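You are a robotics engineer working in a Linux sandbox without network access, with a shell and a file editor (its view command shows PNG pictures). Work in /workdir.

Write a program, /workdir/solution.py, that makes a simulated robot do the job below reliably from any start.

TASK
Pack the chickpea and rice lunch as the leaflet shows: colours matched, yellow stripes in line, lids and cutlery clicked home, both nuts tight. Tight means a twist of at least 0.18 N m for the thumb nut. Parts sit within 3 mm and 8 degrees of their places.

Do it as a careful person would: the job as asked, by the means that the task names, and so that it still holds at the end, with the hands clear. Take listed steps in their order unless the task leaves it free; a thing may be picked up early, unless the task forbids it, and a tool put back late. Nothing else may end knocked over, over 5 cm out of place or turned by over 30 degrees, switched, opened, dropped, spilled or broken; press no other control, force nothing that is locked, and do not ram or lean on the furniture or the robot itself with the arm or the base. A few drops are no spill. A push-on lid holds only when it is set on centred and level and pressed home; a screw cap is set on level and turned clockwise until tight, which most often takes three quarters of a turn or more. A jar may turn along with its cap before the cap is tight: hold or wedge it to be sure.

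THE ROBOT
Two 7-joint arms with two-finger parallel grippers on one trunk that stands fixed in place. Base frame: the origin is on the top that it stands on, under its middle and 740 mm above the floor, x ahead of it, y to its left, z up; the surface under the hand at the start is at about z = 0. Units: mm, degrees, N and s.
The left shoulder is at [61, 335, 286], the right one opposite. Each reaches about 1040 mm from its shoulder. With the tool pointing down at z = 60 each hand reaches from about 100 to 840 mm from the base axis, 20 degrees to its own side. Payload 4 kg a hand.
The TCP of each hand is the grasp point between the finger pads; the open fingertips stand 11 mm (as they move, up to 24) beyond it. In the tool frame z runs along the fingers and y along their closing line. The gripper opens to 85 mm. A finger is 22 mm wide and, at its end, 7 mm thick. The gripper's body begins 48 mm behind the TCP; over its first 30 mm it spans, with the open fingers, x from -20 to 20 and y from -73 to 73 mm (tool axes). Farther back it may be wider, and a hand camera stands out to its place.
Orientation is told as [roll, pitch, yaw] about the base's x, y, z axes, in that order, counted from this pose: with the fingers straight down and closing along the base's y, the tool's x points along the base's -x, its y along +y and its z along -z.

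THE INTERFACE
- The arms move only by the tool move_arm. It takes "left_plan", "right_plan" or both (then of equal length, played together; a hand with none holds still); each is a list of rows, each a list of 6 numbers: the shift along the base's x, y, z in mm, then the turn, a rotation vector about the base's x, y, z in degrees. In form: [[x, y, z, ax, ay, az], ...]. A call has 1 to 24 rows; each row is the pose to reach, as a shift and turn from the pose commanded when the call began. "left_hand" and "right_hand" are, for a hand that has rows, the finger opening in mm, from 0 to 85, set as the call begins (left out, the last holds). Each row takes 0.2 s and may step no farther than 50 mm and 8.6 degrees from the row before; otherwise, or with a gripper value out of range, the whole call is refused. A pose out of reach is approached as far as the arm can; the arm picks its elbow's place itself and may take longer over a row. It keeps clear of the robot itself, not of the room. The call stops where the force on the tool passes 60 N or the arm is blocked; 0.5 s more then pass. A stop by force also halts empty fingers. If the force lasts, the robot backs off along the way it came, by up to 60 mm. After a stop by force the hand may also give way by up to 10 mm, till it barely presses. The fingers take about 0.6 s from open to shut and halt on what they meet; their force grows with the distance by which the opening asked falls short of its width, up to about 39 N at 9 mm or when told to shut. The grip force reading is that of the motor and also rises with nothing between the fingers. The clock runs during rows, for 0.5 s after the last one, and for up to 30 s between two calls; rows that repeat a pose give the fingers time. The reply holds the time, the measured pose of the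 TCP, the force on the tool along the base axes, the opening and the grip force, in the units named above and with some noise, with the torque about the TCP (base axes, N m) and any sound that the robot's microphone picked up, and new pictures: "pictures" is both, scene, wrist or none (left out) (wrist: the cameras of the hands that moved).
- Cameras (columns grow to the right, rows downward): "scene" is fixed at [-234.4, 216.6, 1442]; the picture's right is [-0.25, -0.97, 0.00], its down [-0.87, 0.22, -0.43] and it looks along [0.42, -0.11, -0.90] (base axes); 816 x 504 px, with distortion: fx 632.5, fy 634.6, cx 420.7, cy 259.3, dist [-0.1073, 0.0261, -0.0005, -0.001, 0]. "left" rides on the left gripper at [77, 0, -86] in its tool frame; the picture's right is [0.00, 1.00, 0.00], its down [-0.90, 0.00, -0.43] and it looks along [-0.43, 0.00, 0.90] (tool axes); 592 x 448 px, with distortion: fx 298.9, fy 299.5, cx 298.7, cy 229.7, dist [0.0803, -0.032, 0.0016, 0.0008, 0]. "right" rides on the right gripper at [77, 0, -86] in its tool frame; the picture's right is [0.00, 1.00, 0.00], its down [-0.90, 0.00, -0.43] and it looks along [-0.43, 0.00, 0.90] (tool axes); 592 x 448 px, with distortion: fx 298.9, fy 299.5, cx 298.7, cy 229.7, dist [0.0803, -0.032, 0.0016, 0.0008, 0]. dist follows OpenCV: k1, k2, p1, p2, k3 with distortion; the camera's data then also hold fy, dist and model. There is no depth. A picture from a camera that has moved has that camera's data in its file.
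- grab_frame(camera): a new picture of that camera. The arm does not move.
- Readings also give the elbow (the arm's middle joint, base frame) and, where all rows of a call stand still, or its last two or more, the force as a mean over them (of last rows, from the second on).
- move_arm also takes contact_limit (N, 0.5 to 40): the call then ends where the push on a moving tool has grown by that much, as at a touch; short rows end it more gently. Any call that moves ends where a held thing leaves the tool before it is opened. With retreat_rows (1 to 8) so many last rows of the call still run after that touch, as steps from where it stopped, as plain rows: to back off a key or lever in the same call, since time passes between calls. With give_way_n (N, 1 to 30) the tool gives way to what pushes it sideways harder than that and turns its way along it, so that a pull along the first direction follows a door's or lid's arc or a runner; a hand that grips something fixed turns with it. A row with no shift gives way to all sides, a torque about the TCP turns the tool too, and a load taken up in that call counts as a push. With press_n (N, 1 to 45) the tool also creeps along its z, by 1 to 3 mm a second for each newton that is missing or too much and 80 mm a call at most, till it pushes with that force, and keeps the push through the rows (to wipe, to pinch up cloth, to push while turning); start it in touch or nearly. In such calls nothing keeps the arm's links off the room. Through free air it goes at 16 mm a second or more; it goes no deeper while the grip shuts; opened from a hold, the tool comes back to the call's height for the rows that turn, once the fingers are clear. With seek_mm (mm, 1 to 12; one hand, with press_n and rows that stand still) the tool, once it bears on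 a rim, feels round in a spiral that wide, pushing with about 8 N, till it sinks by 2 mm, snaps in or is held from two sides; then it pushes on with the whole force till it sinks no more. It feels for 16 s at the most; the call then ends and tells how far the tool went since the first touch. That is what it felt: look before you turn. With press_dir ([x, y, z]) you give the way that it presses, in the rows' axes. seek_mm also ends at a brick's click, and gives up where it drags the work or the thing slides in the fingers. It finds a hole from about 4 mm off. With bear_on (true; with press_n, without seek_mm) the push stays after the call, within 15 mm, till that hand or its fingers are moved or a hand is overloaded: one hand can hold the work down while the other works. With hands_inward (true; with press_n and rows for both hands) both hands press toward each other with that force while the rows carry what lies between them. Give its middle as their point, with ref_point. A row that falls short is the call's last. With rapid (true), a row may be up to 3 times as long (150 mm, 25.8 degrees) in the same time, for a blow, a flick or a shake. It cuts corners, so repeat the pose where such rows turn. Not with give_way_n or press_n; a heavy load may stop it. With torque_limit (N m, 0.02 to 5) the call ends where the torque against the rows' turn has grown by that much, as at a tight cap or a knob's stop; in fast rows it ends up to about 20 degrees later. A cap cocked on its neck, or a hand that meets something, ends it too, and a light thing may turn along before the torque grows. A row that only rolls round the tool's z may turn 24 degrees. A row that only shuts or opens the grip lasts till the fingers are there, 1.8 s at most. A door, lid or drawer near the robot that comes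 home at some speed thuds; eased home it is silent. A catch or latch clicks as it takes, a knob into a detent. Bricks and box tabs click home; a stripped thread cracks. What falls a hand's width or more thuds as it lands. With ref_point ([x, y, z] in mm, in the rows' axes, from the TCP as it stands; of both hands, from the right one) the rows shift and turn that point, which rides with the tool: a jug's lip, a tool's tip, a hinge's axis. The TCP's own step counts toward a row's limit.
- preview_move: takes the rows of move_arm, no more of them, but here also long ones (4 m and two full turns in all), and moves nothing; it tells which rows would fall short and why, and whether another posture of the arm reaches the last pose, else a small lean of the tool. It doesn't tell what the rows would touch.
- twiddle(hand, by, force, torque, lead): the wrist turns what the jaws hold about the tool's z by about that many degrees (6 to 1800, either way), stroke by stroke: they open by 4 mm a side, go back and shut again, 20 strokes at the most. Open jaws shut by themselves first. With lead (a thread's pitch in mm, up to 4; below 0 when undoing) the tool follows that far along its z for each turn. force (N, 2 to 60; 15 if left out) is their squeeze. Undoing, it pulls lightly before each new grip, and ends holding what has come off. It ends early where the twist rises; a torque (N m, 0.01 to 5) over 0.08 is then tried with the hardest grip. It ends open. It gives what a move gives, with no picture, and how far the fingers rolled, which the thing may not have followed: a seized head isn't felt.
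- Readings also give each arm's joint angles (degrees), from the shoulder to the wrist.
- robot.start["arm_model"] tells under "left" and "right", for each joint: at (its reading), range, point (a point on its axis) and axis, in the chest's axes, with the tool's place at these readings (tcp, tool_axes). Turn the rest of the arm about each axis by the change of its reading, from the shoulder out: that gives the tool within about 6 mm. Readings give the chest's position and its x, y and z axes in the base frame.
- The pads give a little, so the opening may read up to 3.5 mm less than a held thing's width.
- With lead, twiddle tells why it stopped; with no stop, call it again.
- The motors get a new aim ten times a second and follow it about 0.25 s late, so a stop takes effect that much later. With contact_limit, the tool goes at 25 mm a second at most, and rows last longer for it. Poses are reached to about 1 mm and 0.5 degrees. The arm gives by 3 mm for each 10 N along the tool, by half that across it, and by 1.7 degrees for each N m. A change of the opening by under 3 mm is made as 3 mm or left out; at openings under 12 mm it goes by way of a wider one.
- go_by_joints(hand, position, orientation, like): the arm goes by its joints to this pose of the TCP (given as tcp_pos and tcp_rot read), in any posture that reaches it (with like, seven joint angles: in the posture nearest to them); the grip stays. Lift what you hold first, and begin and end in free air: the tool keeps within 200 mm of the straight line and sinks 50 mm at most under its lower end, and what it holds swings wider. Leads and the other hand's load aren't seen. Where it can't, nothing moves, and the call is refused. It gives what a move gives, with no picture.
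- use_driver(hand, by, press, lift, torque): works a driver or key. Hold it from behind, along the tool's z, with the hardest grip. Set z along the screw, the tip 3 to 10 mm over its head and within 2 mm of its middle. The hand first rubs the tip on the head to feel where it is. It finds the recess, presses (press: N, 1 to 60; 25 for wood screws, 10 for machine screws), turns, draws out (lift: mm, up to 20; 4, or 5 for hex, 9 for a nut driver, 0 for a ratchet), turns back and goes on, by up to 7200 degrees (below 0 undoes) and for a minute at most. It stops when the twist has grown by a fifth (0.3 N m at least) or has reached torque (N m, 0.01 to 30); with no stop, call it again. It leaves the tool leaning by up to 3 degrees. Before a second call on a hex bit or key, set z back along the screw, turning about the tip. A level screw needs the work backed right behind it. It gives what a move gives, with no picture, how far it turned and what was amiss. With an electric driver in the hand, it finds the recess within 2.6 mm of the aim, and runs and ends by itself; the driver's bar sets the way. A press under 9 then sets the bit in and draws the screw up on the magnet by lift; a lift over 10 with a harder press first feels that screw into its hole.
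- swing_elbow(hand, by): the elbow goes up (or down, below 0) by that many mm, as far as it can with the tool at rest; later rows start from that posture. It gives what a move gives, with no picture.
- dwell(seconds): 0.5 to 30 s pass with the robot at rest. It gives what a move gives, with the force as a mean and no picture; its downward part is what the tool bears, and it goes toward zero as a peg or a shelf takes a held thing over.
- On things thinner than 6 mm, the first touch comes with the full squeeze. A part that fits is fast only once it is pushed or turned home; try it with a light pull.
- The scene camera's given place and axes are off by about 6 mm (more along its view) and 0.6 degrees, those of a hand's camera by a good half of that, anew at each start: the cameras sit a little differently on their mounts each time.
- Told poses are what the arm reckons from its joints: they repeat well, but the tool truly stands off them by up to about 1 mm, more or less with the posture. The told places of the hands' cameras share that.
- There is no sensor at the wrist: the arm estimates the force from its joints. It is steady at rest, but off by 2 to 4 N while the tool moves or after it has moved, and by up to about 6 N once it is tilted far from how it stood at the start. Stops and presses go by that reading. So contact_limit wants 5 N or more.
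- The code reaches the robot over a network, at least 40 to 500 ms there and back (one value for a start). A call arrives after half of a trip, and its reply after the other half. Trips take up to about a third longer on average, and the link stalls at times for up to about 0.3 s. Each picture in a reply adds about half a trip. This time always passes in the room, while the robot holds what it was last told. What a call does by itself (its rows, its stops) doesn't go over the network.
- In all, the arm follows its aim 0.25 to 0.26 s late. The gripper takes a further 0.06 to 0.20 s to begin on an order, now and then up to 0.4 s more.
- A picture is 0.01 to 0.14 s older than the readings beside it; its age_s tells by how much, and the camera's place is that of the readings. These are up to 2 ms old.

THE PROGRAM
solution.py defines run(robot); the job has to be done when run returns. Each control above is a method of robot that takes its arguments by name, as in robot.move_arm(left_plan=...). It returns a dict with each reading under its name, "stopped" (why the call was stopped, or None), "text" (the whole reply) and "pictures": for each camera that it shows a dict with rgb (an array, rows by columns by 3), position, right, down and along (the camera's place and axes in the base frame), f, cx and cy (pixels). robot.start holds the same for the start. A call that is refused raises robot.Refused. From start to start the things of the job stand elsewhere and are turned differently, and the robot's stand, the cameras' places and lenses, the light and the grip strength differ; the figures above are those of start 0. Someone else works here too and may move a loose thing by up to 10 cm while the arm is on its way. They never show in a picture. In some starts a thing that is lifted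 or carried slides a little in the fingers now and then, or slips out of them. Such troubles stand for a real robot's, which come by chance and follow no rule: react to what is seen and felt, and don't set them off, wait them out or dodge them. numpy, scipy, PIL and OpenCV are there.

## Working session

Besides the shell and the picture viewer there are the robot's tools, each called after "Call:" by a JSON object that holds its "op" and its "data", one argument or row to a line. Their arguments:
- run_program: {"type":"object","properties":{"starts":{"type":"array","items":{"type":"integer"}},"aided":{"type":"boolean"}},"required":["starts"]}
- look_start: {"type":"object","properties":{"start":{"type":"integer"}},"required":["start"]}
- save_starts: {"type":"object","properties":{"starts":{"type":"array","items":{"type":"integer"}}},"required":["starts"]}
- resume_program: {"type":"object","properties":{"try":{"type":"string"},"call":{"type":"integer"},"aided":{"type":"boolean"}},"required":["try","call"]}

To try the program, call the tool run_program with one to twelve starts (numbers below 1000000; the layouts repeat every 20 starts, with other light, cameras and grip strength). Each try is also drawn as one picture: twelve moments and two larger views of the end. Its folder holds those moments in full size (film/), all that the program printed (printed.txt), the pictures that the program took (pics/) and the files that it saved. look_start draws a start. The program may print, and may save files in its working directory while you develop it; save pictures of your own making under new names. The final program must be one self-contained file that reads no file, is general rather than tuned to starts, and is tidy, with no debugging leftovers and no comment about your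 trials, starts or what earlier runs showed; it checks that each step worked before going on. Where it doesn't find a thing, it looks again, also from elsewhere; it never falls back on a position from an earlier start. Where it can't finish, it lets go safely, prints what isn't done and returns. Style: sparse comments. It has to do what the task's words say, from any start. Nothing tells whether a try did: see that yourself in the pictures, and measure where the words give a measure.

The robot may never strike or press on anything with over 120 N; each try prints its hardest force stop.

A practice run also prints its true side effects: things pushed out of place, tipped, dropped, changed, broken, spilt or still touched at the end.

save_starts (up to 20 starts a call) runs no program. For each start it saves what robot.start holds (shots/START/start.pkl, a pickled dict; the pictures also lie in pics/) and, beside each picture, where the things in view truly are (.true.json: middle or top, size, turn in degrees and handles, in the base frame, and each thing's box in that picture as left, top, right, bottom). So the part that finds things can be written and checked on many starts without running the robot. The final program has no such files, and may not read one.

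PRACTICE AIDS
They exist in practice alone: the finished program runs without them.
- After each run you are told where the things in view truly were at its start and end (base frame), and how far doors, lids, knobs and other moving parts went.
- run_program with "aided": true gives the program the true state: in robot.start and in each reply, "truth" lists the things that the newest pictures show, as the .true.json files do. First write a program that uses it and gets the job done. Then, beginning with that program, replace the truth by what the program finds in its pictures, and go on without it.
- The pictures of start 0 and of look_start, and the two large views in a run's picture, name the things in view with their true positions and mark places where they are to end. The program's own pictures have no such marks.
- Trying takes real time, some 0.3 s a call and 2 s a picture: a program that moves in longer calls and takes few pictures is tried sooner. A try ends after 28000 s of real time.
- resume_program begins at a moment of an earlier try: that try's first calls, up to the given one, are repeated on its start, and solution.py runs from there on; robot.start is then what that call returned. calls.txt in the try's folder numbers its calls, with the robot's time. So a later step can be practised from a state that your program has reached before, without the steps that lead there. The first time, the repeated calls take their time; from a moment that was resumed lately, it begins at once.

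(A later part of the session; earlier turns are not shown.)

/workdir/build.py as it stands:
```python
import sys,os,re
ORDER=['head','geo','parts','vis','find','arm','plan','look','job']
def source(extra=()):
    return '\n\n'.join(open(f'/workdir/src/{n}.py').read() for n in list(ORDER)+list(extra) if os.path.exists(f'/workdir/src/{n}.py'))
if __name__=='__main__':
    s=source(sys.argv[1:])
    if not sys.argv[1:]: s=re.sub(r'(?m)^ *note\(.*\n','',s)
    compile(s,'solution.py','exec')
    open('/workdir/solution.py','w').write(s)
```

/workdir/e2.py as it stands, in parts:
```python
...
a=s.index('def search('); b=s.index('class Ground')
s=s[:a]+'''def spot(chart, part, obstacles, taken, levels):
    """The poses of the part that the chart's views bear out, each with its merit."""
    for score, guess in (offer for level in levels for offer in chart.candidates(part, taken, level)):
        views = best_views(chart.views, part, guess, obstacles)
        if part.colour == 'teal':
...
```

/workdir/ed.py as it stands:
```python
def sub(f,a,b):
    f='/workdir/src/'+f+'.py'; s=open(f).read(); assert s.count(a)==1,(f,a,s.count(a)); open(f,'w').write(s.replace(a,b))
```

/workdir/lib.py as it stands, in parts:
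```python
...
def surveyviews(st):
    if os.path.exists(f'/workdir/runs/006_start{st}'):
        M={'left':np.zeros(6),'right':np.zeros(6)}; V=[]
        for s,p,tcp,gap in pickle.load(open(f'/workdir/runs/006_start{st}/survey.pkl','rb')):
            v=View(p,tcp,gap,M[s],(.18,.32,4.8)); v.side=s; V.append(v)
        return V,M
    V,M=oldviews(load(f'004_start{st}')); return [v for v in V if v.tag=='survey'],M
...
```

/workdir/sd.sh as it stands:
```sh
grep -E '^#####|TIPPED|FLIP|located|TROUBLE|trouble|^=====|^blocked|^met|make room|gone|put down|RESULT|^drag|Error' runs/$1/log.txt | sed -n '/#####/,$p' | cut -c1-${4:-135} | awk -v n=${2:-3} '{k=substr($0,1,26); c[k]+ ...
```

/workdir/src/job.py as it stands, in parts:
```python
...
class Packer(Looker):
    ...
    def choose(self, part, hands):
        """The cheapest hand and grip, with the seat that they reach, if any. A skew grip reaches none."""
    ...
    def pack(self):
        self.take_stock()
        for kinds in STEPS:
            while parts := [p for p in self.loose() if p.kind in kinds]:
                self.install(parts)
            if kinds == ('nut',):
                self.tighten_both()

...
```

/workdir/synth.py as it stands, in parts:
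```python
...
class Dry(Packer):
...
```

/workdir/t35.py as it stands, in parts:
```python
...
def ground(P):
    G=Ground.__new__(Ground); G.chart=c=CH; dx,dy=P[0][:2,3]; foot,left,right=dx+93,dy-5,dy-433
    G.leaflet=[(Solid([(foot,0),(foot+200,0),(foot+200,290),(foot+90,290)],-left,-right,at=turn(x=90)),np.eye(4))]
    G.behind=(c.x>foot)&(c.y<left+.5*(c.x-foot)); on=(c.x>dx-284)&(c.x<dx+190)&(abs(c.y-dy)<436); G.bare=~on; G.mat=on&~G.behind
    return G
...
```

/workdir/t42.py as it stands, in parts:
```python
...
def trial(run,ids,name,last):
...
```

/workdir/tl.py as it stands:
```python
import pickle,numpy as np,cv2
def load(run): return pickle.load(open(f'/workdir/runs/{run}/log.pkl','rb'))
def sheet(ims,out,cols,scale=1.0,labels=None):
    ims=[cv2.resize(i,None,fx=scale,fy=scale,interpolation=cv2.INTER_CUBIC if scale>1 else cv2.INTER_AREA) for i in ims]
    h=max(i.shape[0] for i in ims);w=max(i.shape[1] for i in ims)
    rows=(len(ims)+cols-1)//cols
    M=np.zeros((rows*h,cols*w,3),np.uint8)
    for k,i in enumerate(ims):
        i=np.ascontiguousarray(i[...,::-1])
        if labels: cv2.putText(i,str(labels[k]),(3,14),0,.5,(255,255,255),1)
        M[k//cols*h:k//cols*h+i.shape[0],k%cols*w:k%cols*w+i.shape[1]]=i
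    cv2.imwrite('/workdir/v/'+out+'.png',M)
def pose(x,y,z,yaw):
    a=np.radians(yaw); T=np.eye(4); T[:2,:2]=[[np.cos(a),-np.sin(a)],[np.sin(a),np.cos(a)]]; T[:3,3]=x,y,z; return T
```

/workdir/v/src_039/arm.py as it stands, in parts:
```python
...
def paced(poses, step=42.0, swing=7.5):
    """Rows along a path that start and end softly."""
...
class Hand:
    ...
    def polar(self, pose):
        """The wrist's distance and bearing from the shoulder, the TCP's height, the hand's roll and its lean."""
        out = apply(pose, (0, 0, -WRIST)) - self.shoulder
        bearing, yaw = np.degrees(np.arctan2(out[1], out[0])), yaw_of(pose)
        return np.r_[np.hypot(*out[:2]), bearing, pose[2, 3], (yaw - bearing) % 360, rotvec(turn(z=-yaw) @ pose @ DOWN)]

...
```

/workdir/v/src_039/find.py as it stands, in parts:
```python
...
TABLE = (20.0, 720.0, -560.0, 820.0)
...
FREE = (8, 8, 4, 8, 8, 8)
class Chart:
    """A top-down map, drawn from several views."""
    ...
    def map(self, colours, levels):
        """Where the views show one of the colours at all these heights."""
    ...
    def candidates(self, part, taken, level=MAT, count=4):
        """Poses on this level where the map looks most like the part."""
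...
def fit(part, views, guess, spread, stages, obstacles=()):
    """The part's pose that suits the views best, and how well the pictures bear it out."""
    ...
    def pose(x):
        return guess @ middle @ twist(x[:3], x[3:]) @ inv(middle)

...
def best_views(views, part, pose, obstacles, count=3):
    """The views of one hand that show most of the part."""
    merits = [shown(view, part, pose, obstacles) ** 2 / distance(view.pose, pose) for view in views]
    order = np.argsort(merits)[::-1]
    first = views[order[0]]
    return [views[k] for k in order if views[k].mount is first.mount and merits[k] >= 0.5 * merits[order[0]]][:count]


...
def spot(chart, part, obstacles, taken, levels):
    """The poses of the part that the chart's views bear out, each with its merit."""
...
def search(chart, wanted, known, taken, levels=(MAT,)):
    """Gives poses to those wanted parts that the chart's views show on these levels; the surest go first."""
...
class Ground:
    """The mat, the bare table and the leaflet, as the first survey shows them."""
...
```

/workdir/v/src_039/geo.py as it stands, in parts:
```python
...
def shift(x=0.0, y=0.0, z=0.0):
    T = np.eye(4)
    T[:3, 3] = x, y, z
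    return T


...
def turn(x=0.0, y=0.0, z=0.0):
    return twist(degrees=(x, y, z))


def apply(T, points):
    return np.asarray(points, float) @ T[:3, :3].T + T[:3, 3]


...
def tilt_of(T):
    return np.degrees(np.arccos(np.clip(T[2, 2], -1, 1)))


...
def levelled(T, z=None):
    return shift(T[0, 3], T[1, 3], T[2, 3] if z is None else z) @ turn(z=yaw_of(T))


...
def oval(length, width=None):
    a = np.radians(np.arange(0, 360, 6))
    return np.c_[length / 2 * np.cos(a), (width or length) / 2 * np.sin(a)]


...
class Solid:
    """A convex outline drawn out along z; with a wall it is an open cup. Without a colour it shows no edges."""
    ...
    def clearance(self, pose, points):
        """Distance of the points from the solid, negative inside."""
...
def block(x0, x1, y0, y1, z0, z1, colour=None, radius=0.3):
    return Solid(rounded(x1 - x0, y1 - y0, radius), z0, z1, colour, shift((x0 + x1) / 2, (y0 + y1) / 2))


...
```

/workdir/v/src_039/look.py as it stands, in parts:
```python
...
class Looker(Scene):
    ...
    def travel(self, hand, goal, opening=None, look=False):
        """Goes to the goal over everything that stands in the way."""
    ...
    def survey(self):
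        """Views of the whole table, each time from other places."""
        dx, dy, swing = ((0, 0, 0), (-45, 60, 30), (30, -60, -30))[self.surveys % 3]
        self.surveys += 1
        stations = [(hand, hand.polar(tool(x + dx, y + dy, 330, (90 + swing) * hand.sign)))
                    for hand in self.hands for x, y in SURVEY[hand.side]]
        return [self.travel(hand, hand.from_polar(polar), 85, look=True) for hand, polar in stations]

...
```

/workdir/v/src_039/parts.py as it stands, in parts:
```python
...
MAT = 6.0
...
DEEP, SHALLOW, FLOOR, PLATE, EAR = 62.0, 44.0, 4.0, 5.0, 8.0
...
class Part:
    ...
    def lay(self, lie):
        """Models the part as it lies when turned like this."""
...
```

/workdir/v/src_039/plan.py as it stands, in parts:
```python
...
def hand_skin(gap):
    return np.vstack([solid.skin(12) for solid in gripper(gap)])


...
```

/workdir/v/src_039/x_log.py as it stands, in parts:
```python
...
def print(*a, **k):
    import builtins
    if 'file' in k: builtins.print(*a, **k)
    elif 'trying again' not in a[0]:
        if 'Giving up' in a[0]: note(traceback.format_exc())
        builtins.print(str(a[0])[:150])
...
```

```bash
cd /workdir && cat synth.py; cat lib.py | head -40; nproc
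```

```text
from lib import *
import lib, sys
from scipy.spatial import cKDTree
from multiprocessing import Pool
OBS={}
for st in range(20):
    F=pickle.load(open(f'v/found{st}.pkl','rb')); deep=F[0][1]
    frame=shift(*deep[:2,3])@turn(z=wrap(yaw_of(deep)+90,180))
    for k,(n,p) in zip(kit(),F): OBS.setdefault(k.name if k.kind in('tub','lid') else k.kind,[]).append(inv(frame)@p)
def rest(part,pose,level):
    pts=np.vstack([apply(s.at,np.c_[s.points*f,np.full(len(s.points),s.low)]) for s in part.solids if not s.hole for f in (1,.8,.6,.4,.2)])
    c=np.r_[0,0,part.height/2]
    if len(set(level(apply(pose,pts))))==1: return levelled(pose,level(apply(pose,pts))[0])
    best=None
    for ax in ('x','y'):
        for a in sorted(np.arange(-24,24.1,1),key=abs):
            P=shift(*pose[:2,3])@turn(**{ax:a})@turn(z=yaw_of(pose)); w=apply(P,pts); P[2,3]=(level(w)-w[:,2]).max()
            h=apply(P,c)[2]
            if best is None or h<best[0]-1e-6: best=(h,P)
    return best[1]
def layout(seed,X=None):
    r=np.random.default_rng(seed)
    X=X or r.choice([423,473,473,473]); Y=r.choice([60,110,160,160,160,210]); D=shift(X+r.normal(0,3),Y+r.normal(0,8))
    G=Ground.__new__(Ground); G.chart=c=Chart([]); dx,dy=D[:2,3]
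    foot,left,right=dx+93,dy-5,dy-433
    G.leaflet=[(Solid([(foot,0),(foot+200,0),(foot+200,290),(foot+90,290)],-left,-right,at=turn(x=90)),np.eye(4))]
    G.behind=(c.x>foot)&(c.y<left+.5*(c.x-foot))
    on=(c.x>dx-284)&(c.x<dx+190)&(abs(c.y-dy)<436); G.bare=~on; G.mat=on&~G.behind
    K=kit(); P=[shift(dx,dy,MAT)@turn(z=-90+180*(r.random()<.15)+r.normal(0,.7))]; pts=[apply(P[0],K[0].skin)[:,:2]]
    for k in K[1:]:
        O=OBS[k.name if k.kind in('tub','lid') else k.kind]; xy=np.array([o[:2,3] for o in O])
        for t in range(2000):
            o=O[r.integers(len(O))]; q=np.clip(o[:2,3]+r.normal(0,12+t/20,2),xy.min(0)-8,xy.max(0)+8)
            yaw=yaw_of(o)+r.normal(0,10)+180*r.integers(2) if k.kind=='cover' or r.random()<.3 else r.uniform(0,360)
            p=D@shift(*q,MAT)@turn(z=yaw); w=apply(p,k.skin)[:,:2]
            if (w[:,0]>foot-5)[w[:,1]<left+5].any() or min(np.hypot(*(w-(60,s*332)).T).min() for s in(1,-1))<62: continue
            T=cKDTree(w); hull=cv2.convexHull(np.float32(w))
            if all(T.query(a)[0].min()>13 and cv2.pointPolygonTest(hull,tuple(map(float,a.mean(0))),0)<0 and cv2.pointPolygonTest(cv2.convexHull(np.float32(a)),tuple(map(float,w.mean(0))),0)<0 for a in pts): break
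        else: return layout(seed+100000,X)
        P.append(rest(k,p,G.level)); pts.append(w)
    return G,P
class R:
    start=pickle.load(open('shots/0/start.pkl','rb'))
    class Refused(Exception): pass
class FakeHand(Hand):
    gap=85
    def read(s,n):
        if n=='joint angles': return [0]*7
        if n=='finger_gap': return GRIPS[s.load.kind][0] if s.load else s.gap
        return super().read(n)
    def wound(s): return s.polar(s.aim)[3]
    def raise_elbow(s): pass
    def reaches(s,path):
        s.job.paths.append((s.side,path)); return True
    def play(s,poses,opening=None,look=False,**o):
        if opening is not None: s.gap=opening
        s.aim=s.pose=poses[-1]; s.heard=False
    def follow(s,path,opening=None,look=False,step=42.):
        if opening is not None: s.gap=opening
        J=s.job
        for p in paced(path,step)[::2]:
            d=J.room(p,s.read('finger_gap'),s.load or J.target)
            if d<1:
                import inspect
                sk=apply(p,hand_skin(round(s.read('finger_gap')))); fx=[k for k,(so,at) in enumerate(J.fixtures) if so.clearance(at,sk).min()<1]
                who=min((q for q in J.standing(s.load or J.target)),key=lambda q:min(so.clearance(q.pose,sk).min() for so in q.solids)).name
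                ph=[f.function for f in inspect.stack()[1:4]]
                J.log.append(f'HIT {J.target.name}/{fx or who} {ph} {s.side} {d:.0f} {np.round(p[:3,3]).astype(int)} y{yaw_of(p):.0f} t{180-tilt_of(p):.0f}'); break
        s.aim=s.pose=path[-1]
        if look: return s.view()
    def view(s):
        s.seen=copy.copy(VIEW); s.seen.tool=s.pose; s.seen.gap=int(s.read('finger_gap')); s.seen.load=[]; return s.seen
VIEW=View(R.start['pictures']['left'],(0,0,0),85,np.zeros(6),np.zeros(3))
class Dry(Packer):
    def __init__(s,seed,X=None):
        super().__init__(R); s.hands=[FakeHand(R,'left'),FakeHand(R,'right')]; s.log=[]; s.paths=[]; s.target=s.deep
        for h in s.hands: h.job=s; h.aim=h.pose=h.park
        s.ground,P=layout(seed,X); s.fixtures+=s.ground.leaflet
        for p,q in zip(s.parts,P): p.pose=q
        s.first=P
    def take_stock(s):
        for hand,part in ((s.hands[1],s.cover),(s.hands[0],s.deep)): s.look_round(hand,part.pose,((320,196),(230,136),(140,196),(50,136)))
    def inspect(s,hand,part,grip):
        s.target=part
        for up,back in ((110,45),(60,-10)):
            v=s.travel(hand,s.viewpoint(hand,part.pose@grip,up,back),85,look=True)
        sh=shown(v,part,part.pose,s.obstacles(part,part.pose))
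        if sh<.3: s.log.append(f'unseen {part.name} {sh:.2f}')
    def grasp(s,hand,part,grip,skew):
        width,pose=GRIPS[part.kind][0],part.pose@skew@grip
        s.travel(hand,raised(pose,60),width+14); hand.go(raised(pose,25)); hand.play([pose]); hand.reaches([raised(pose,60),pose])
        hand.load,hand.hold=part,inv(grip); part.lose(part.pose)
        s.set_aside=tilt_of(part.last if part.kind=='nut' else skew)>1; hand.play([raised(pose,25)])
    def put_down(s,hand):
        s.log.append(f'down {hand.load.name}'); part=hand.load; pose=s.clearing(hand)@inv(hand.hold)
        with s.attempt(hand,part,pose): s.travel(hand,raised(pose,60)); hand.play([pose])
        s.release(hand); part.pose=levelled(part.pose,MAT)
    def check_hold(s,h,v): return True
    def measure_box(s,v): return True
    def measure_seat(s,*a): pass
    def lower(s,hand,seat): hand.play([seat.pose@inv(hand.hold)])
    def press(s,h): return True
    def run_down(s,hand,seat):
        nut=hand.load; hand.load,nut.pose=None,seat.pose; s.packed.append(nut); hand.play([raised(hand.aim,40)])
    def tighten_both(s): pass
    def check_seat(s,hand,part,seat):
        part.pose=seat.pose; s.travel(hand,s.viewpoint(hand,tool(*seat.pose[:3,3],yaw_of(hand.aim)),100,0),85); s.packed.append(part)
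    def make_room(s,part):
        s.log.append(f'ROOM {part.name}{np.round(part.pose[:2,3]).astype(int)}t{tilt_of(part.pose):.0f}'); super().make_room(part)
    def locate(s,part): part.pose=part.last
    def report(s,t): s.log.append('T:'+str(t))
def one(a):
    t0=time.time(); J=Dry(*a)
    try: J.pack(); ok='ok'
    except Trouble as t: ok='FAIL '+str(t)
    L=[l for k,l in enumerate(J.log) if l not in J.log[:k]]
    return a[0],ok,np.round(J.first[0][:2,3]).astype(int),len(J.log),L,time.time()-t0
if __name__=='__main__':
    a,b=map(int,sys.argv[1:3]); X=int(sys.argv[3]) if len(sys.argv)>3 else None
    for seed,ok,d,n,L,t in Pool(2).imap(one,[(k,X) for k in range(a,b)]): print(seed,ok,d,n,f'{t:.0f}s','; '.join(L)[:400],flush=True)
import build,os
def note(*a): pass
for _n in build.ORDER:
    _f=f'/workdir/src/{_n}.py'
    if os.path.exists(_f): exec(compile(open(_f).read(),_f,'exec'))
from tl import load,sheet
import pickle,time
np.set_printoptions(precision=2,suppress=True,linewidth=170)
def oldviews(L):
    M={'left':np.zeros(6),'right':np.zeros(6)}; out=[]
    for t,c,r in L:
        if t=='truth': continue
        p=r['pictures'][c]; A=np.stack([p['right'],p['down'],p['along']],1)@CAMERA[:3,:3].T
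        v=View(p,p['position']-A@CAMERA[:3,3],85,M[c],(.18,.32,4.8)); v.tag=t; v.side=c; out.append(v)
    return out,M
def draw(view,items,S=3,box=None,pad=25,hand=False):
    im=cv2.resize(view.rgb.astype(np.uint8),None,fx=S,fy=S,interpolation=cv2.INTER_CUBIC); U=[]
    for part,pose,obs in items:
        s=Sighting(view,part,pose,obs)
        if not s.expected: continue
        pl=inv(view.pose)@pose; s.search(pl,3); sup=s.support(pl); U.append(s.start)
        for u,k in zip(s.start,sup): cv2.circle(im,tuple(np.round(((u+.5)*S-.5)*8).astype(int)),10,(255*(1-k),255*k,255*(1-k)),-1,cv2.LINE_AA,3)
    if hand:
        for s in fingers(view.gap):
            u=view.project(apply(view.tool,s.skin(3))); cv2.polylines(im,[cv2.convexHull(np.round((u+.5)*S).astype(np.int32))],True,(0,255,255),1)
    if box is None and U and not hand:
        U=np.vstack(U); lo=np.maximum(U.min(0)-pad,0); hi=U.max(0)+pad; box=[*lo,*hi]
    if box is not None:
        b=(np.array(box)*S).astype(int); im=im[b[1]:b[3],b[0]:b[2]]
    return im
def fitsize(im,w,h):
    s=min(w/im.shape[1],h/im.shape[0]); return cv2.resize(im,None,fx=s,fy=s,interpolation=cv2.INTER_AREA if s<1 else cv2.INTER_CUBIC)
import json,glob
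def surveyviews(st):
    if os.path.exists(f'/workdir/runs/006_start{st}'):
        M={'left':np.zeros(6),'right':np.zeros(6)}; V=[]
        for s,p,tcp,gap in pickle.load(open(f'/workdir/runs/006_start{st}/survey.pkl','rb')):
            v=View(p,tcp,gap,M[s],(.18,.32,4.8)); v.side=s; V.append(v)
        return V,M
    V,M=oldviews(load(f'004_start{st}')); return [v for v in V if v.tag=='survey'],M
2
```

```bash
cd /workdir && cat > t52.py <<'E'
from synth import *
import synth
ROOM={'counter':block(-400,107,645,1200,0,255),'sheet':block(-400,76,700,1000,0,515),'carton':block(310,620,-1200,-675,0,295)}
def real(st):
    V,M=surveyviews(st); G=Ground(Chart(V))
    return G,[pose if tilt_of(pose)>5 else levelled(pose,MAT if pose[2,3]>1 else 0) for n,pose in pickle.load(open(f'v/found{st}.pkl','rb'))]
def run1(st):
    if st<20: synth.layout=lambda seed,X=None: real(seed)
    else: synth.layout=L0
    t0=time.time(); J=Dry(st)
    try: J.survey() ; J.pack(); J.travel(J.busy,J.busy.park); ok='ok'
    except Trouble as t: ok='FAIL '+str(t)
    low={k:(999,None) for k in ROOM}; rows=0
    for side,path in J.paths:
        P=paced(path); rows+=len(P)
        for p in P:
            if abs(p[1,3])>380:
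                sk=apply(p,hand_skin(85)[::3])
                for k,s in ROOM.items(): low[k]=min(low[k],(round(s.clearance(np.eye(4),sk).min()),tuple(np.round(p[:3,3]).astype(int).tolist())),key=lambda a:a[0])
    L=[l for k,l in enumerate(J.log) if l not in J.log[:k]]
    return f"{st} {ok} rows {rows} {low} {'; '.join(L)[:200]} {time.time()-t0:.0f}s"
L0=synth.layout
if __name__=='__main__':
    for r in Pool(2).imap(run1,list(map(int,sys.argv[1:]))): print(r,flush=True)
E
export OMP_NUM_THREADS=1 OPENBLAS_NUM_THREADS=1; time python3 t52.py 19 6 10 5
```

```text
19 ok rows 1824 {'counter': (-4, (163, 520, 119)), 'sheet': (-55, (90, 790, 380)), 'carton': (-88, (365, -664, 136))}  41s
6 ok rows 1931 {'counter': (39, (171, 769, 298)), 'sheet': (-55, (90, 790, 380)), 'carton': (-54, (372, -657, 179))} down nut 48s
10 ok rows 1871 {'counter': (36, (192, 644, 164)), 'sheet': (-55, (90, 790, 380)), 'carton': (-57, (400, -655, 172))} down nut 49s
5 ok rows 1982 {'counter': (35, (168, 745, 291)), 'sheet': (-55, (90, 790, 380)), 'carton': (-81, (343, -675, 136))} down nut 43s
real	1m32.059s
user	2m59.395s
sys	0m0.583s
```

```bash
cd /workdir && python3 - <<'E'
from ed import sub
sub('arm',"((90, 790), (420, 640))","((260, 750), (420, 640))")
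sub('arm','''        The hand changes its reach, roll and lean at bearings within front of straight ahead."""
        a, b = self.polar(self.aim), self.polar(goal)
        stops = [a, *(np.r_[p[0], np.clip(p[1], -front, front), p[2:]] for p in (a, b)), b]
''','''        The hand changes its reach, roll and lean within front of straight ahead, and not far out to its side."""
        a, b = self.polar(self.aim), self.polar(goal)
        outmost = min(front, max(60, min(self.sign * a[1], self.sign * b[1])))
        bounds = sorted((-self.sign * front, self.sign * outmost))
        stops = [a, *(np.r_[p[0], np.clip(p[1], *bounds), p[2:]] for p in (a, b)), b]
''')
sub('plan','''        self.fixtures = [(Solid(oval(104), 0, 345), shift(60, y)) for y in (-332, 332)]
''','''        # The robot's shoulders, and the room beside them, into which no camera has looked.
        self.fixtures = [(solid, shift(y=side * y)) for side in (1, -1) for solid, y in
                         ((Solid(oval(104), 0, 345, at=shift(60)), 332), (block(-400, 105, -300, 300, 0, 600), 945))]
''')
sub('plan','''        if points[:, 2].min() < 62:
            return False
''','''        off_table = (points[:, 1] < TABLE[2]) | (points[:, 1] > TABLE[3])
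        if (points[:, 2] < np.where(off_table, 330, 62)).any():
            return False
''')
E
export OMP_NUM_THREADS=1 OPENBLAS_NUM_THREADS=1; time python3 t52.py $(seq 0 19)
```

```text
0 ok rows 1824 {'counter': (161, (260, 750, 380)), 'sheet': (115, (260, 750, 380)), 'carton': (35, (422, -634, 341))} down nut 57s
1 ok rows 1724 {'counter': (121, (295, 597, 164)), 'sheet': (115, (260, 750, 380)), 'carton': (36, (306, -716, 342))} down nut 48s
2 ok rows 1801 {'counter': (70, (186, 504, 147)), 'sheet': (77, (186, 504, 147)), 'carton': (36, (306, -716, 342))} down nut 51s
3 ok rows 1773 {'counter': (102, (255, 582, 164)), 'sheet': (115, (260, 750, 380)), 'carton': (36, (306, -716, 342))} down nut 55s
4 ok rows 1665 {'counter': (102, (266, 632, 164)), 'sheet': (115, (260, 750, 380)), 'carton': (36, (306, -716, 342))} down nut 52s
5 ok rows 1907 {'counter': (69, (221, 599, 167)), 'sheet': (110, (221, 599, 167)), 'carton': (36, (306, -716, 342))} down nut 52s
6 ok rows 1855 {'counter': (40, (221, 692, 114)), 'sheet': (72, (221, 692, 114)), 'carton': (36, (306, -716, 342))} down nut 52s
7 ok rows 1797 {'counter': (103, (259, 596, 164)), 'sheet': (115, (260, 750, 380)), 'carton': (35, (428, -633, 341))} down nut 41s
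8 ok rows 1810 {'counter': (89, (256, 607, 164)), 'sheet': (115, (260, 750, 380)), 'carton': (36, (306, -716, 342))} down nut 43s
9 ok rows 1646 {'counter': (137, (305, 604, 158)), 'sheet': (115, (260, 750, 380)), 'carton': (36, (306, -716, 342))} down nut 54s
10 ok rows 1804 {'counter': (36, (192, 644, 164)), 'sheet': (71, (192, 644, 164)), 'carton': (35, (398, -639, 341))} down nut 50s
11 ok rows 1842 {'counter': (55, (214, 571, 112)), 'sheet': (114, (214, 571, 112)), 'carton': (36, (306, -716, 342))}  39s
12 ok rows 1755 {'counter': (26, (190, 639, 164)), 'sheet': (66, (190, 639, 164)), 'carton': (36, (306, -716, 342))} down nut 38s
13 ok rows 1699 {'counter': (102, (309, 619, 110)), 'sheet': (115, (260, 750, 380)), 'carton': (36, (306, -716, 342))}  41s
14 ok rows 1791 {'counter': (81, (224, 546, 171)), 'sheet': (115, (260, 750, 380)), 'carton': (36, (306, -716, 342))} down nut 42s
15 ok rows 1881 {'counter': (161, (260, 750, 380)), 'sheet': (115, (260, 750, 380)), 'carton': (36, (306, -716, 342))}  58s
16 ok rows 1896 {'counter': (92, (187, 426, 47)), 'sheet': (115, (260, 750, 380)), 'carton': (36, (306, -716, 342))} down red tub; down nut 65s
17 ok rows 1725 {'counter': (90, (269, 633, 114)), 'sheet': (115, (260, 750, 380)), 'carton': (35, (500, -634, 341))} down nut 50s
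18 ok rows 1731 {'counter': (17, (179, 651, 157)), 'sheet': (52, (179, 651, 157)), 'carton': (36, (306, -716, 342))} down nut 56s
19 ok rows 1736 {'counter': (18, (169, 509, 106)), 'sheet': (78, (169, 509, 106)), 'carton': (36, (306, -716, 342))} down red tub 49s
real	8m18.753s
user	16m24.012s
sys	0m1.387s
```

```bash
cd /workdir; for s in 14 18; do echo "## $s"; bash sd.sh 039_start$s 2 12; done; for s in 11 12 15 17; do echo "## $s"; grep -E '^#####|TIPPED|FLIP|located|TROUBLE|^=====|^blocked|^met|make room|gone|put down|RESULT|^drag|Error' runs/039_start$s/log.txt | tac | sed '/#####/q' | tac | cut -c1-130 | awk '{k=substr($0,1,26); c[k]++; if (c[k]<=3) print}' | head -24; done
```

```text
## 14
##### DROP white tub [459.1 207.2 166.7 y89.4 t19.3]
TROUBLE dropped on purpose
located white tub (0.00 0.00 1.00) None
TROUBLE the white tub is nowhere to be seen
located white tub (0.00 0.00 1.00) None
TROUBLE the white tub is nowhere to be seen
    self.report(trouble)
    raise trouble
## 18
##### DROP white tub [418.8 207.3 165.3 y-90.5 t3.1]
TROUBLE dropped on purpose
located white tub (0.00 0.00 1.00) None
TROUBLE the white tub is nowhere to be seen
located white tub (0.00 0.00 1.00) None
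TROUBLE the white tub is nowhere to be seen
    self.report(trouble)
    raise trouble
## 11
##### DROP yellow pot [371.3 74.3 169.1 y146.8 t11.2]
TROUBLE dropped on purpose
located yellow pot (1.00 0.00 0.00) [400.8 38.0 68.1 y88.1 t5.8]
===== yellow pot 6.67 left [-3.1 0.0 34.1 y-0.0 t12.0] 0.00 False
TROUBLE the grip missed the yellow pot
located yellow pot (1.00 0.00 0.00) [403.2 39.5 65.9 y83.7 t5.6]
make room yellow pot []
TROUBLE the yellow pot is not where it was
located yellow pot (0.00 0.00 -1.00) [396.9 40.6 97.1 y2.0 t10.6]
===== yellow pot 0.28 right [0.0 8.6 27.2 y-90.0 t35.0] 0.00 False
FLIP yellow pot (0.00 0.00 1.00)
TROUBLE the yellow pot is not where it was
located yellow pot (0.00 0.00 1.00) None
TROUBLE the yellow pot is nowhere to be seen
TROUBLE the left arm cannot get there
located yellow pot (0.00 0.00 1.00) [395.6 38.5 100.2 y0.8 t6.6]
===== yellow pot 0.62 right [0.0 0.0 34.9 y-90.0 t0.0] 0.00 True
===== yellow pot 6.64 right [-0.8 3.0 29.6 y105.0 t12.0] 0.00 False
FLIP yellow pot (0.00 0.00 1.00)
===== yellow pot 0.60 left [0.0 8.6 27.2 y-90.0 t35.0] 0.00 False
FLIP yellow pot (0.00 0.00 1.00)
located yellow pot (1.00 0.00 0.00) [401.3 41.9 71.1 y84.6 t8.8]
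===== yellow pot 6.75 left [0.0 0.0 34.6 y-0.0 t0.0] 0.00 False
make room yellow pot []
## 12
##### DROP blue cap [464.5 233.0 169.8 y149.8 t16.9]
TROUBLE dropped on purpose
located blue cap (1.00 0.00 0.00) [488.3 230.3 72.7 y102.3 t2.7]
make room blue cap []
drag blue cap [486.8 233.4 71.8 y100.0 t5.8] [-19.3 5.2 0.0 y-0.0 t0.0] left [488.4 229.5 138.2 y60.0 t0.0] 10.61
dragged [469.7 233.5 137.4 y59.9 t0.4] [2.2, -0.5, 6.9]
located blue cap (0.00 0.00 1.00) [476.4 224.5 68.9 y1.8 t0.8]
make room blue cap []
FLIP blue cap (0.00 0.00 -1.00)
drag blue cap [483.6 226.4 81.1 y95.8 t33.3] [-5.2 19.3 0.0 y-0.0 t0.0] left [479.1 231.2 115.4 y60.0 t0.0] 3.47
dragged [479.5 230.8 134.1 y60.0 t0.2] [-0.9, 1.9, 3.1]
gone nut [196.8 426.7 7.8 y-2.4 t20.4] 0.29
located blue cap (0.00 0.00 1.00) [485.7 226.4 76.1 y0.5 t6.4]
make room blue cap []
FLIP blue cap (0.00 0.00 -1.00)
drag blue cap [483.8 225.9 82.2 y90.2 t34.6] [14.1 -14.1 0.0 y-0.0 t0.0] left [479.0 230.7 116.3 y60.0 t0.0] 3.31
dragged [479.4 230.4 133.2 y59.8 t0.1] [1.3, 0.7, 4.1]
located blue cap (0.00 0.00 1.00) [478.5 224.2 70.9 y0.0 t1.3]
FLIP blue cap (0.00 0.00 -1.00)
drag blue cap [483.9 225.8 76.6 y90.5 t28.7] [0.0 20.0 0.0 y-0.0 t0.0] left [480.0 230.1 111.4 y60.0 t0.0] 1.84
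dragged [480.7 230.0 134.5 y60.1 t0.1] [-0.3, 1.8, 3.5]
drag blue cap [484.5 226.1 81.2 y91.6 t34.4] [14.1 14.1 0.0 y-0.0 t0.0] left [479.2 230.3 115.4 y60.0 t0.0] 2.97
dragged [479.7 230.5 133.8 y59.9 t0.3] [-0.4, 1.4, 2.4]
located blue cap (1.00 0.00 0.00) [477.7 231.1 69.3 y127.3 t6.0]
## 15
##### DROP green cap [498.8 127.0 167.8 y29.2 t7.0]
TROUBLE dropped on purpose
located green cap (1.00 0.00 0.00) [489.8 141.1 71.5 y98.1 t0.7]
make room green cap []
drag green cap [489.9 141.3 72.9 y97.0 t1.1] [10.0 -17.3 0.0 y-0.0 t0.0] left [490.5 140.8 139.6 y180.0 t0.0] 6.26
dragged [500.6 122.2 137.8 y179.9 t0.3] [-0.5, -1.6, 4.6]
located green cap (1.00 0.00 0.00) [494.8 127.2 69.5 y97.3 t2.9]
make room green cap []
TROUBLE the green cap is not where it was
located green cap (1.00 0.00 0.00) [493.5 136.3 74.0 y102.8 t24.0]
make room green cap []
drag green cap [492.6 139.2 75.6 y99.6 t31.6] [-17.3 10.0 0.0 y-0.0 t0.0] left [497.2 117.5 135.9 y60.0 t0.0] 9.72
dragged [481.9 125.8 139.9 y59.8 t0.6] [1.0, -2.0, 11.4]
drag green cap [479.3 138.6 73.8 y98.3 t5.5] [17.3 -10.0 0.0 y-0.0 t0.0] left [479.5 142.6 140.3 y180.0 t0.0] 5.50
dragged [498.3 133.6 139.2 y-180.0 t0.1] [1.8, -0.1, 7.0]
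drag green cap [488.1 140.0 73.3 y95.0 t4.8] [14.1 -14.1 0.0 y-0.0 t0.0] left [487.8 143.6 139.8 y180.0 t0.0] 4.44
dragged [502.4 128.1 139.5 y179.8 t0.2] [0.2, -2.1, 6.7]
drag green cap [478.8 139.6 75.0 y91.4 t7.8] [17.3 -10.0 0.0 y-0.0 t0.0] left [479.6 145.2 141.3 y180.0 t0.0] 5.20
dragged [498.2 136.7 138.8 y179.9 t0.1] [0.2, 0.6, 5.8]
located green cap (0.00 0.00 1.00) [452.3 109.5 95.6 y0.3 t7.5]
===== green cap 0.82 right [0.0 0.0 24.2 y-150.0 t0.0] 0.00 True
FLIP green cap (0.00 0.00 -1.00)
TROUBLE the grip missed the green cap
===== green cap 7.18 left [-7.0 0.0 38.6 y-0.0 t0.0] 0.00 False
## 17
##### DROP blue cap [474.9 244.7 169.6 y152.6 t19.7]
TROUBLE dropped on purpose
located blue cap (1.00 0.00 0.00) [469.2 256.9 72.2 y77.6 t12.6]
make room blue cap []
drag blue cap [468.5 257.1 72.7 y78.2 t12.8] [19.3 -5.2 0.0 y-0.0 t0.0] left [469.6 266.4 138.3 y180.0 t0.0] 3.76
dragged [490.1 262.4 142.9 y-179.7 t0.4] [-2.1, 2.9, 10.7]
located blue cap (1.00 0.00 0.00) [445.4 260.5 71.4 y74.0 t0.8]
make room blue cap []
drag blue cap [445.8 259.0 74.3 y74.1 t2.9] [-5.2 -19.3 0.0 y-0.0 t0.0] left [446.6 261.0 140.9 y180.0 t0.0] 8.64
dragged [442.3 241.1 138.9 y179.9 t0.4] [-1.1, -2.2, 4.6]
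located blue cap (1.00 0.00 0.00) [442.3 254.6 74.5 y84.5 t22.1]
make room blue cap []
drag blue cap [444.0 258.4 74.9 y80.2 t30.1] [14.1 14.1 0.0 y-0.0 t0.0] left [439.4 237.6 135.8 y60.0 t0.0] 9.62
dragged [455.4 250.4 138.7 y59.9 t0.5] [-1.4, 0.1, 5.5]
drag blue cap [466.4 257.6 75.6 y82.5 t14.0] [19.3 -5.2 0.0 y-0.0 t0.0] left [468.1 267.7 141.0 y180.0 t0.0] 4.96
dragged [488.4 264.5 142.0 y-179.9 t0.2] [-4.9, 2.0, 11.9]
drag blue cap [472.1 257.8 74.9 y85.0 t14.7] [17.3 -10.0 0.0 y-0.0 t0.0] left [474.2 268.3 140.1 y180.0 t0.0] 4.09
dragged [491.9 258.7 138.7 y179.9 t0.1] [-3.0, -1.2, 4.8]
drag blue cap [481.2 259.3 72.1 y90.1 t6.2] [-19.3 5.2 0.0 y-0.0 t0.0] left [480.4 254.8 138.5 y60.0 t0.0] 9.90
dragged [461.9 259.7 138.5 y60.0 t0.2] [-1.3, -1.2, 4.1]
```

```bash
cd /workdir && cat t50.py t51.py; grep -n -E 'DROP|view|located' runs/039_start18/log.txt | sed -n '/DROP/,$p' | head -8 | cut -c1-120; grep -n -E 'DROP|view|located' runs/039_start14/log.txt | sed -n '/DROP/,$p' | head -4 | cut -c1-120; cat sv.py | head -30
```

```text
from t42 import *
trial('036_start7',[192,193],'nut',(463,59,184))
from t42 import *
import re
for run,name in (('037_start3','white tub'),('037_start8','blue pot'),('037_start10','green cap'),('036_start1','white tub'),('036_start9','blue pot')):
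    L=open(f'runs/{run}/log.txt').read().split('\n')
    i=[k for k,l in enumerate(L) if l.startswith('make room '+name)][0 if '10' in run else -1]
    i=max(j for j in range(i) if L[j].startswith('located')); k=int([l for l in L[:i] if l.startswith('  view')][-1].split()[1])
    J,V,part=trial(run,[k-1,k],name,(473,160,100))
    if part.pose is None: continue
    J.fixtures+=J.ground.leaflet
    rim = apply(part.pose, part.skin[part.skin[:, 2] > part.height / 2])
    walls = J.fixtures + [(p.solids[0], p.pose) for p in J.standing(part)]
    f=lambda way: min(solid.clearance(at, apply(way, rim)).min() for solid, at in walls)
    way = max((shift(*20 * out) for out in FACETS), key=f)
    top = apply(raised(part.pose, fingertip(0)), (0, 0, part.height))
    hand, pose = min(product(J.hands, (tool(*top, yaw) for yaw in range(0, 360, 30))), key=lambda pair: pair[0].strain(pair[1]) + 8 * ramp(J.room(pair[1], 0, part), 8, 0))
    t=time.time(); c0=J.choose(part,J.hands).cost; t=time.time()-t; part.pose=way@part.pose
    print('  way',way[:2,3],f(np.eye(4)),f(way),hand.side,yaw_of(pose),J.room(pose,0,part),c0,J.choose(part,J.hands).cost,t)
40:##### DROP white tub [418.8 207.3 165.3 y-90.5 t3.1]
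42:  view 31 call 98 left [418.7 207.1 269.9 y90.6 t0.3] (-0.06 -0.08 -0.05) [-8, 15, -33, 99, 8, 68, 62]
43:  view 32 call 101 left [419.0 207.0 269.7 y-129.7 t0.3] (0.09 -0.13 -0.15) [11, 13, -9, 100, 2, 68, -71]
44:  view 33 call 104 left [359.8 520.0 329.9 y60.0 t0.1] (-0.10 0.00 -0.05) [-47, 7, -17, 95, 2, 78, 150]
45:  view 34 call 106 left [570.2 390.0 329.7 y60.0 t0.1] (0.10 0.00 -0.15) [-18, 30, -21, 64, 10, 88, 119]
46:  view 35 call 108 left [330.0 289.5 330.3 y60.0 t0.1] (0.00 -0.25 0.15) [-19, -4, -25, 106, -2, 78, 115]
47:  view 36 call 110 left [329.9 60.2 330.2 y60.0 t0.1] (-0.05 0.10 0.10) [12, 14, -42, 90, 10, 80, 65]
48:  view 37 call 112 left [570.0 140.2 330.1 y60.0 t0.1] (0.00 0.10 0.05) [4, 37, -36, 56, 21, 93, 87]
39:##### DROP white tub [459.1 207.2 166.7 y89.4 t19.3]
41:  view 31 call 97 left [459.1 207.5 270.2 y92.2 t0.3] (0.01 0.14 0.10) [-6, 20, -31, 93, 10, 70, 61]
42:  view 32 call 100 left [459.1 207.3 270.7 y-127.9 t0.0] (0.01 0.04 0.35) [15, 17, -3, 93, 1, 70, -70]
43:  view 33 call 103 left [360.0 519.7 330.0 y60.1 t0.4] (0.00 -0.15 0.00) [-44, 7, -13, 95, 1, 78, 151]
from lib import *
import sys
V=runviews(sys.argv[1]); ids=[int(a) for a in sys.argv[2].split(',')]; mode=sys.argv[3] if len(sys.argv)>3 else 'o'
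S=float(sys.argv[4]) if len(sys.argv)>4 else 1.5; box=[int(a) for a in sys.argv[5].split(',')] if len(sys.argv)>5 else [0,0,592,448]
ims=[overlay(V[i],S,box) if mode=='o' else cv2.resize(V[i].rgb.astype(np.uint8)[box[1]:box[3],box[0]:box[2]],None,fx=S,fy=S,interpolation=cv2.INTER_CUBIC) for i in ids]
sheet(ims,'a',min(len(ims),max(1,int(1850/ims[0].shape[1]))),labels=ids)
```

```bash
cd /workdir && cat t42.py; export OMP_NUM_THREADS=1 OPENBLAS_NUM_THREADS=1; cat t46.py; python3 t46.py 039 18:31,32 14:31,32
```

```text
from lib import *
import sys
def state(run,k):
    raw=pickle.load(open(f'runs/{run}/views.pkl','rb')); V=runviews(run)
    J=Packer(R); J.ground=Ground(Chart(first(run)))
    for p,(n,pose,pk) in zip(J.parts,raw[k]['parts']): p.pose=pose
    J.packed+=[p for kinds in STEPS for p,(n,pose,pk) in zip(J.parts,raw[k]['parts']) if pk and p.kind in kinds]
    for v in V:
        v.mount=next(u.mount for u in V[k:]+V[k::-1] if u.side==v.side)
    return J,V
def trial(run,ids,name,last):
    J,V=state(run,ids[0]); part=sorted([p for p in J.parts if p.name==name and p not in J.packed],key=lambda p:p.pose is not None)[0]; part.lose(shift(*last))
    g=search.__globals__; old=g['spot']
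    def sp(*a):
        for o in old(*a):
            if o[1].name==name: print('   offer %.2f'%o[0],o[1].lie[:3,2].round(),o[2][:3,3],round(yaw_of(o[2])),round(tilt_of(o[2])))
            yield o
    g['spot']=sp; t=time.time()
    J.pick_out(part,[V[i] for i in ids],280); g['spot']=old
    print(run,ids,name,None if part.pose is None else (part.lie[:3,2].round(),part.pose[:3,3],yaw_of(part.pose),tilt_of(part.pose)),round(time.time()-t,1))
    return J,V,part
if __name__=="__main__":
    trial("034_start119",[96,97],"orange pot",(480,-90,100))
    trial('034_start125',[142,143],'nut',(400,100,100))
    trial('026_start81',list(range(37,48)),'white tub',(418,98,100))
    trial('033_start5',[174,175],'orange cap',(450,100,100))
from lib import *
import sys
ims=[]
for a in sys.argv[2:]:
    st,ids=a.split(':'); V=runviews(f'{sys.argv[1]}_start{st}')
    ims+=[overlay(V[int(i)],0.78) for i in ids.split(',')]
sheet(ims,'a',4)
```

View /workdir/v/a.png

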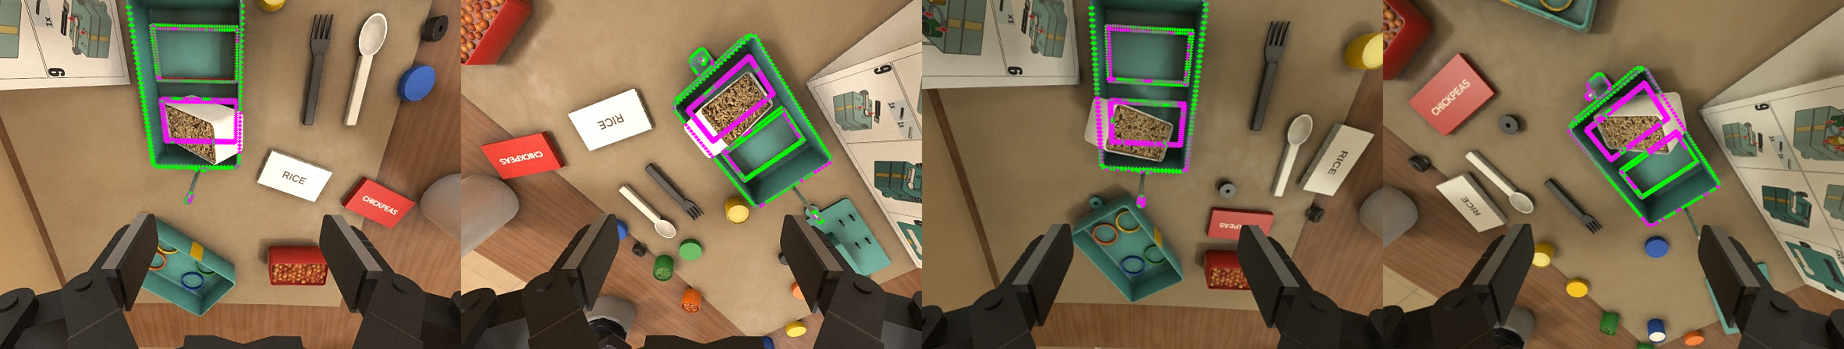

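```bash
cd /workdir && cp -r src v/src_040a && python3 - <<'E'
from ed import sub
sub('find','''def spot(chart, part, obstacles, taken, levels):
    """The poses of the part that the chart's views bear out, each with its merit."""
    for score, guess in (offer for level in levels for offer in chart.candidates(part, taken, level)):
        views = best_views(chart.views, part, guess, obstacles)
''','''def spot(chart, part, obstacles, taken, levels, leans=(0,)):
    """The poses of the part that the chart's views bear out, each with its merit."""
    offers, top = [offer for level in levels for offer in chart.candidates(part, taken, level)], shift(z=part.height)
    for (score, guess), lean in product(offers, leans):
        views = best_views(chart.views, part, guess, obstacles)
        if lean:
            guess = fit(part, views, guess @ top @ turn(x=lean) @ inv(top), FREE, (8, 6), obstacles)[0]
''')
sub('look','''        search(chart, [part], self.packed, taken, levels)
''','''        search(chart, [part], self.packed, taken, levels)
        if part.pose is None and part.kind == 'tub':
            # It may have one end up on the tier's wall.
            obstacles = [(p.solids[0], p.pose) for p in self.packed]
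            offers = spot(chart, part.lay(np.eye(4)), obstacles, taken, [MAT + (FLOOR + DEEP) / 2], (35, -35))
            part.pose = max(offers, key=lambda offer: offer[0], default=[None])[-1]
''')
E
cat > t53.py <<'E'
from t42 import *
import re
for run in ('039_start18','039_start14'):
    for ids in ([31,32],):
        J,V,part=trial(run,ids,'white tub',(440,207,160))
        if part.pose is not None:
            print(apply(part.pose,(0,0,23)))
            J.fixtures+=J.ground.leaflet
            c=J.choose(part,J.hands); print(c.cost,c.hand and c.hand.side,c.grip,c.skew,c.seat)
E
export OMP_NUM_THREADS=1 OPENBLAS_NUM_THREADS=1; python3 t53.py
```

```text
   offer 0.96 [0. 0. 1.] [446.14 195.99  45.93] 81 45
039_start18 [31, 32] white tub (array([0., 0., 1.]), array([446.14, 195.99,  45.93]), np.float64(80.69745781600697), np.float64(44.72421398761967)) 4.8
[461.99 199.28  62.27]
8.498605685933384 left [[-0.  -1.   0.   0. ]
 [-1.   0.   0.   0. ]
 [ 0.   0.  -1.  47.8]
 [ 0.   0.   0.   1. ]] [[1. 0. 0. 0.]
 [0. 1. 0. 0.]
 [0. 0. 1. 0.]
 [0. 0. 0. 1.]] None
   offer 0.97 [0. 0. 1.] [506.53 202.55  46.01] 62 43
039_start14 [31, 32] white tub (array([0., 0., 1.]), array([506.53, 202.55,  46.01]), np.float64(62.343840106457804), np.float64(43.08782170038375)) 4.8
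[490.82 202.89  62.8 ]
2.8361423133278123 right [[ -0.     1.    -0.     0.  ]
 [  0.98   0.     0.17 -24.61]
 [  0.17   0.    -0.98  47.48]
 [  0.     0.     0.     1.  ]] [[1. 0. 0. 0.]
 [0. 1. 0. 0.]
 [0. 0. 1. 0.]
 [0. 0. 0. 1.]] <lib.Seat object at 0x7f9f4200cfa0>
```

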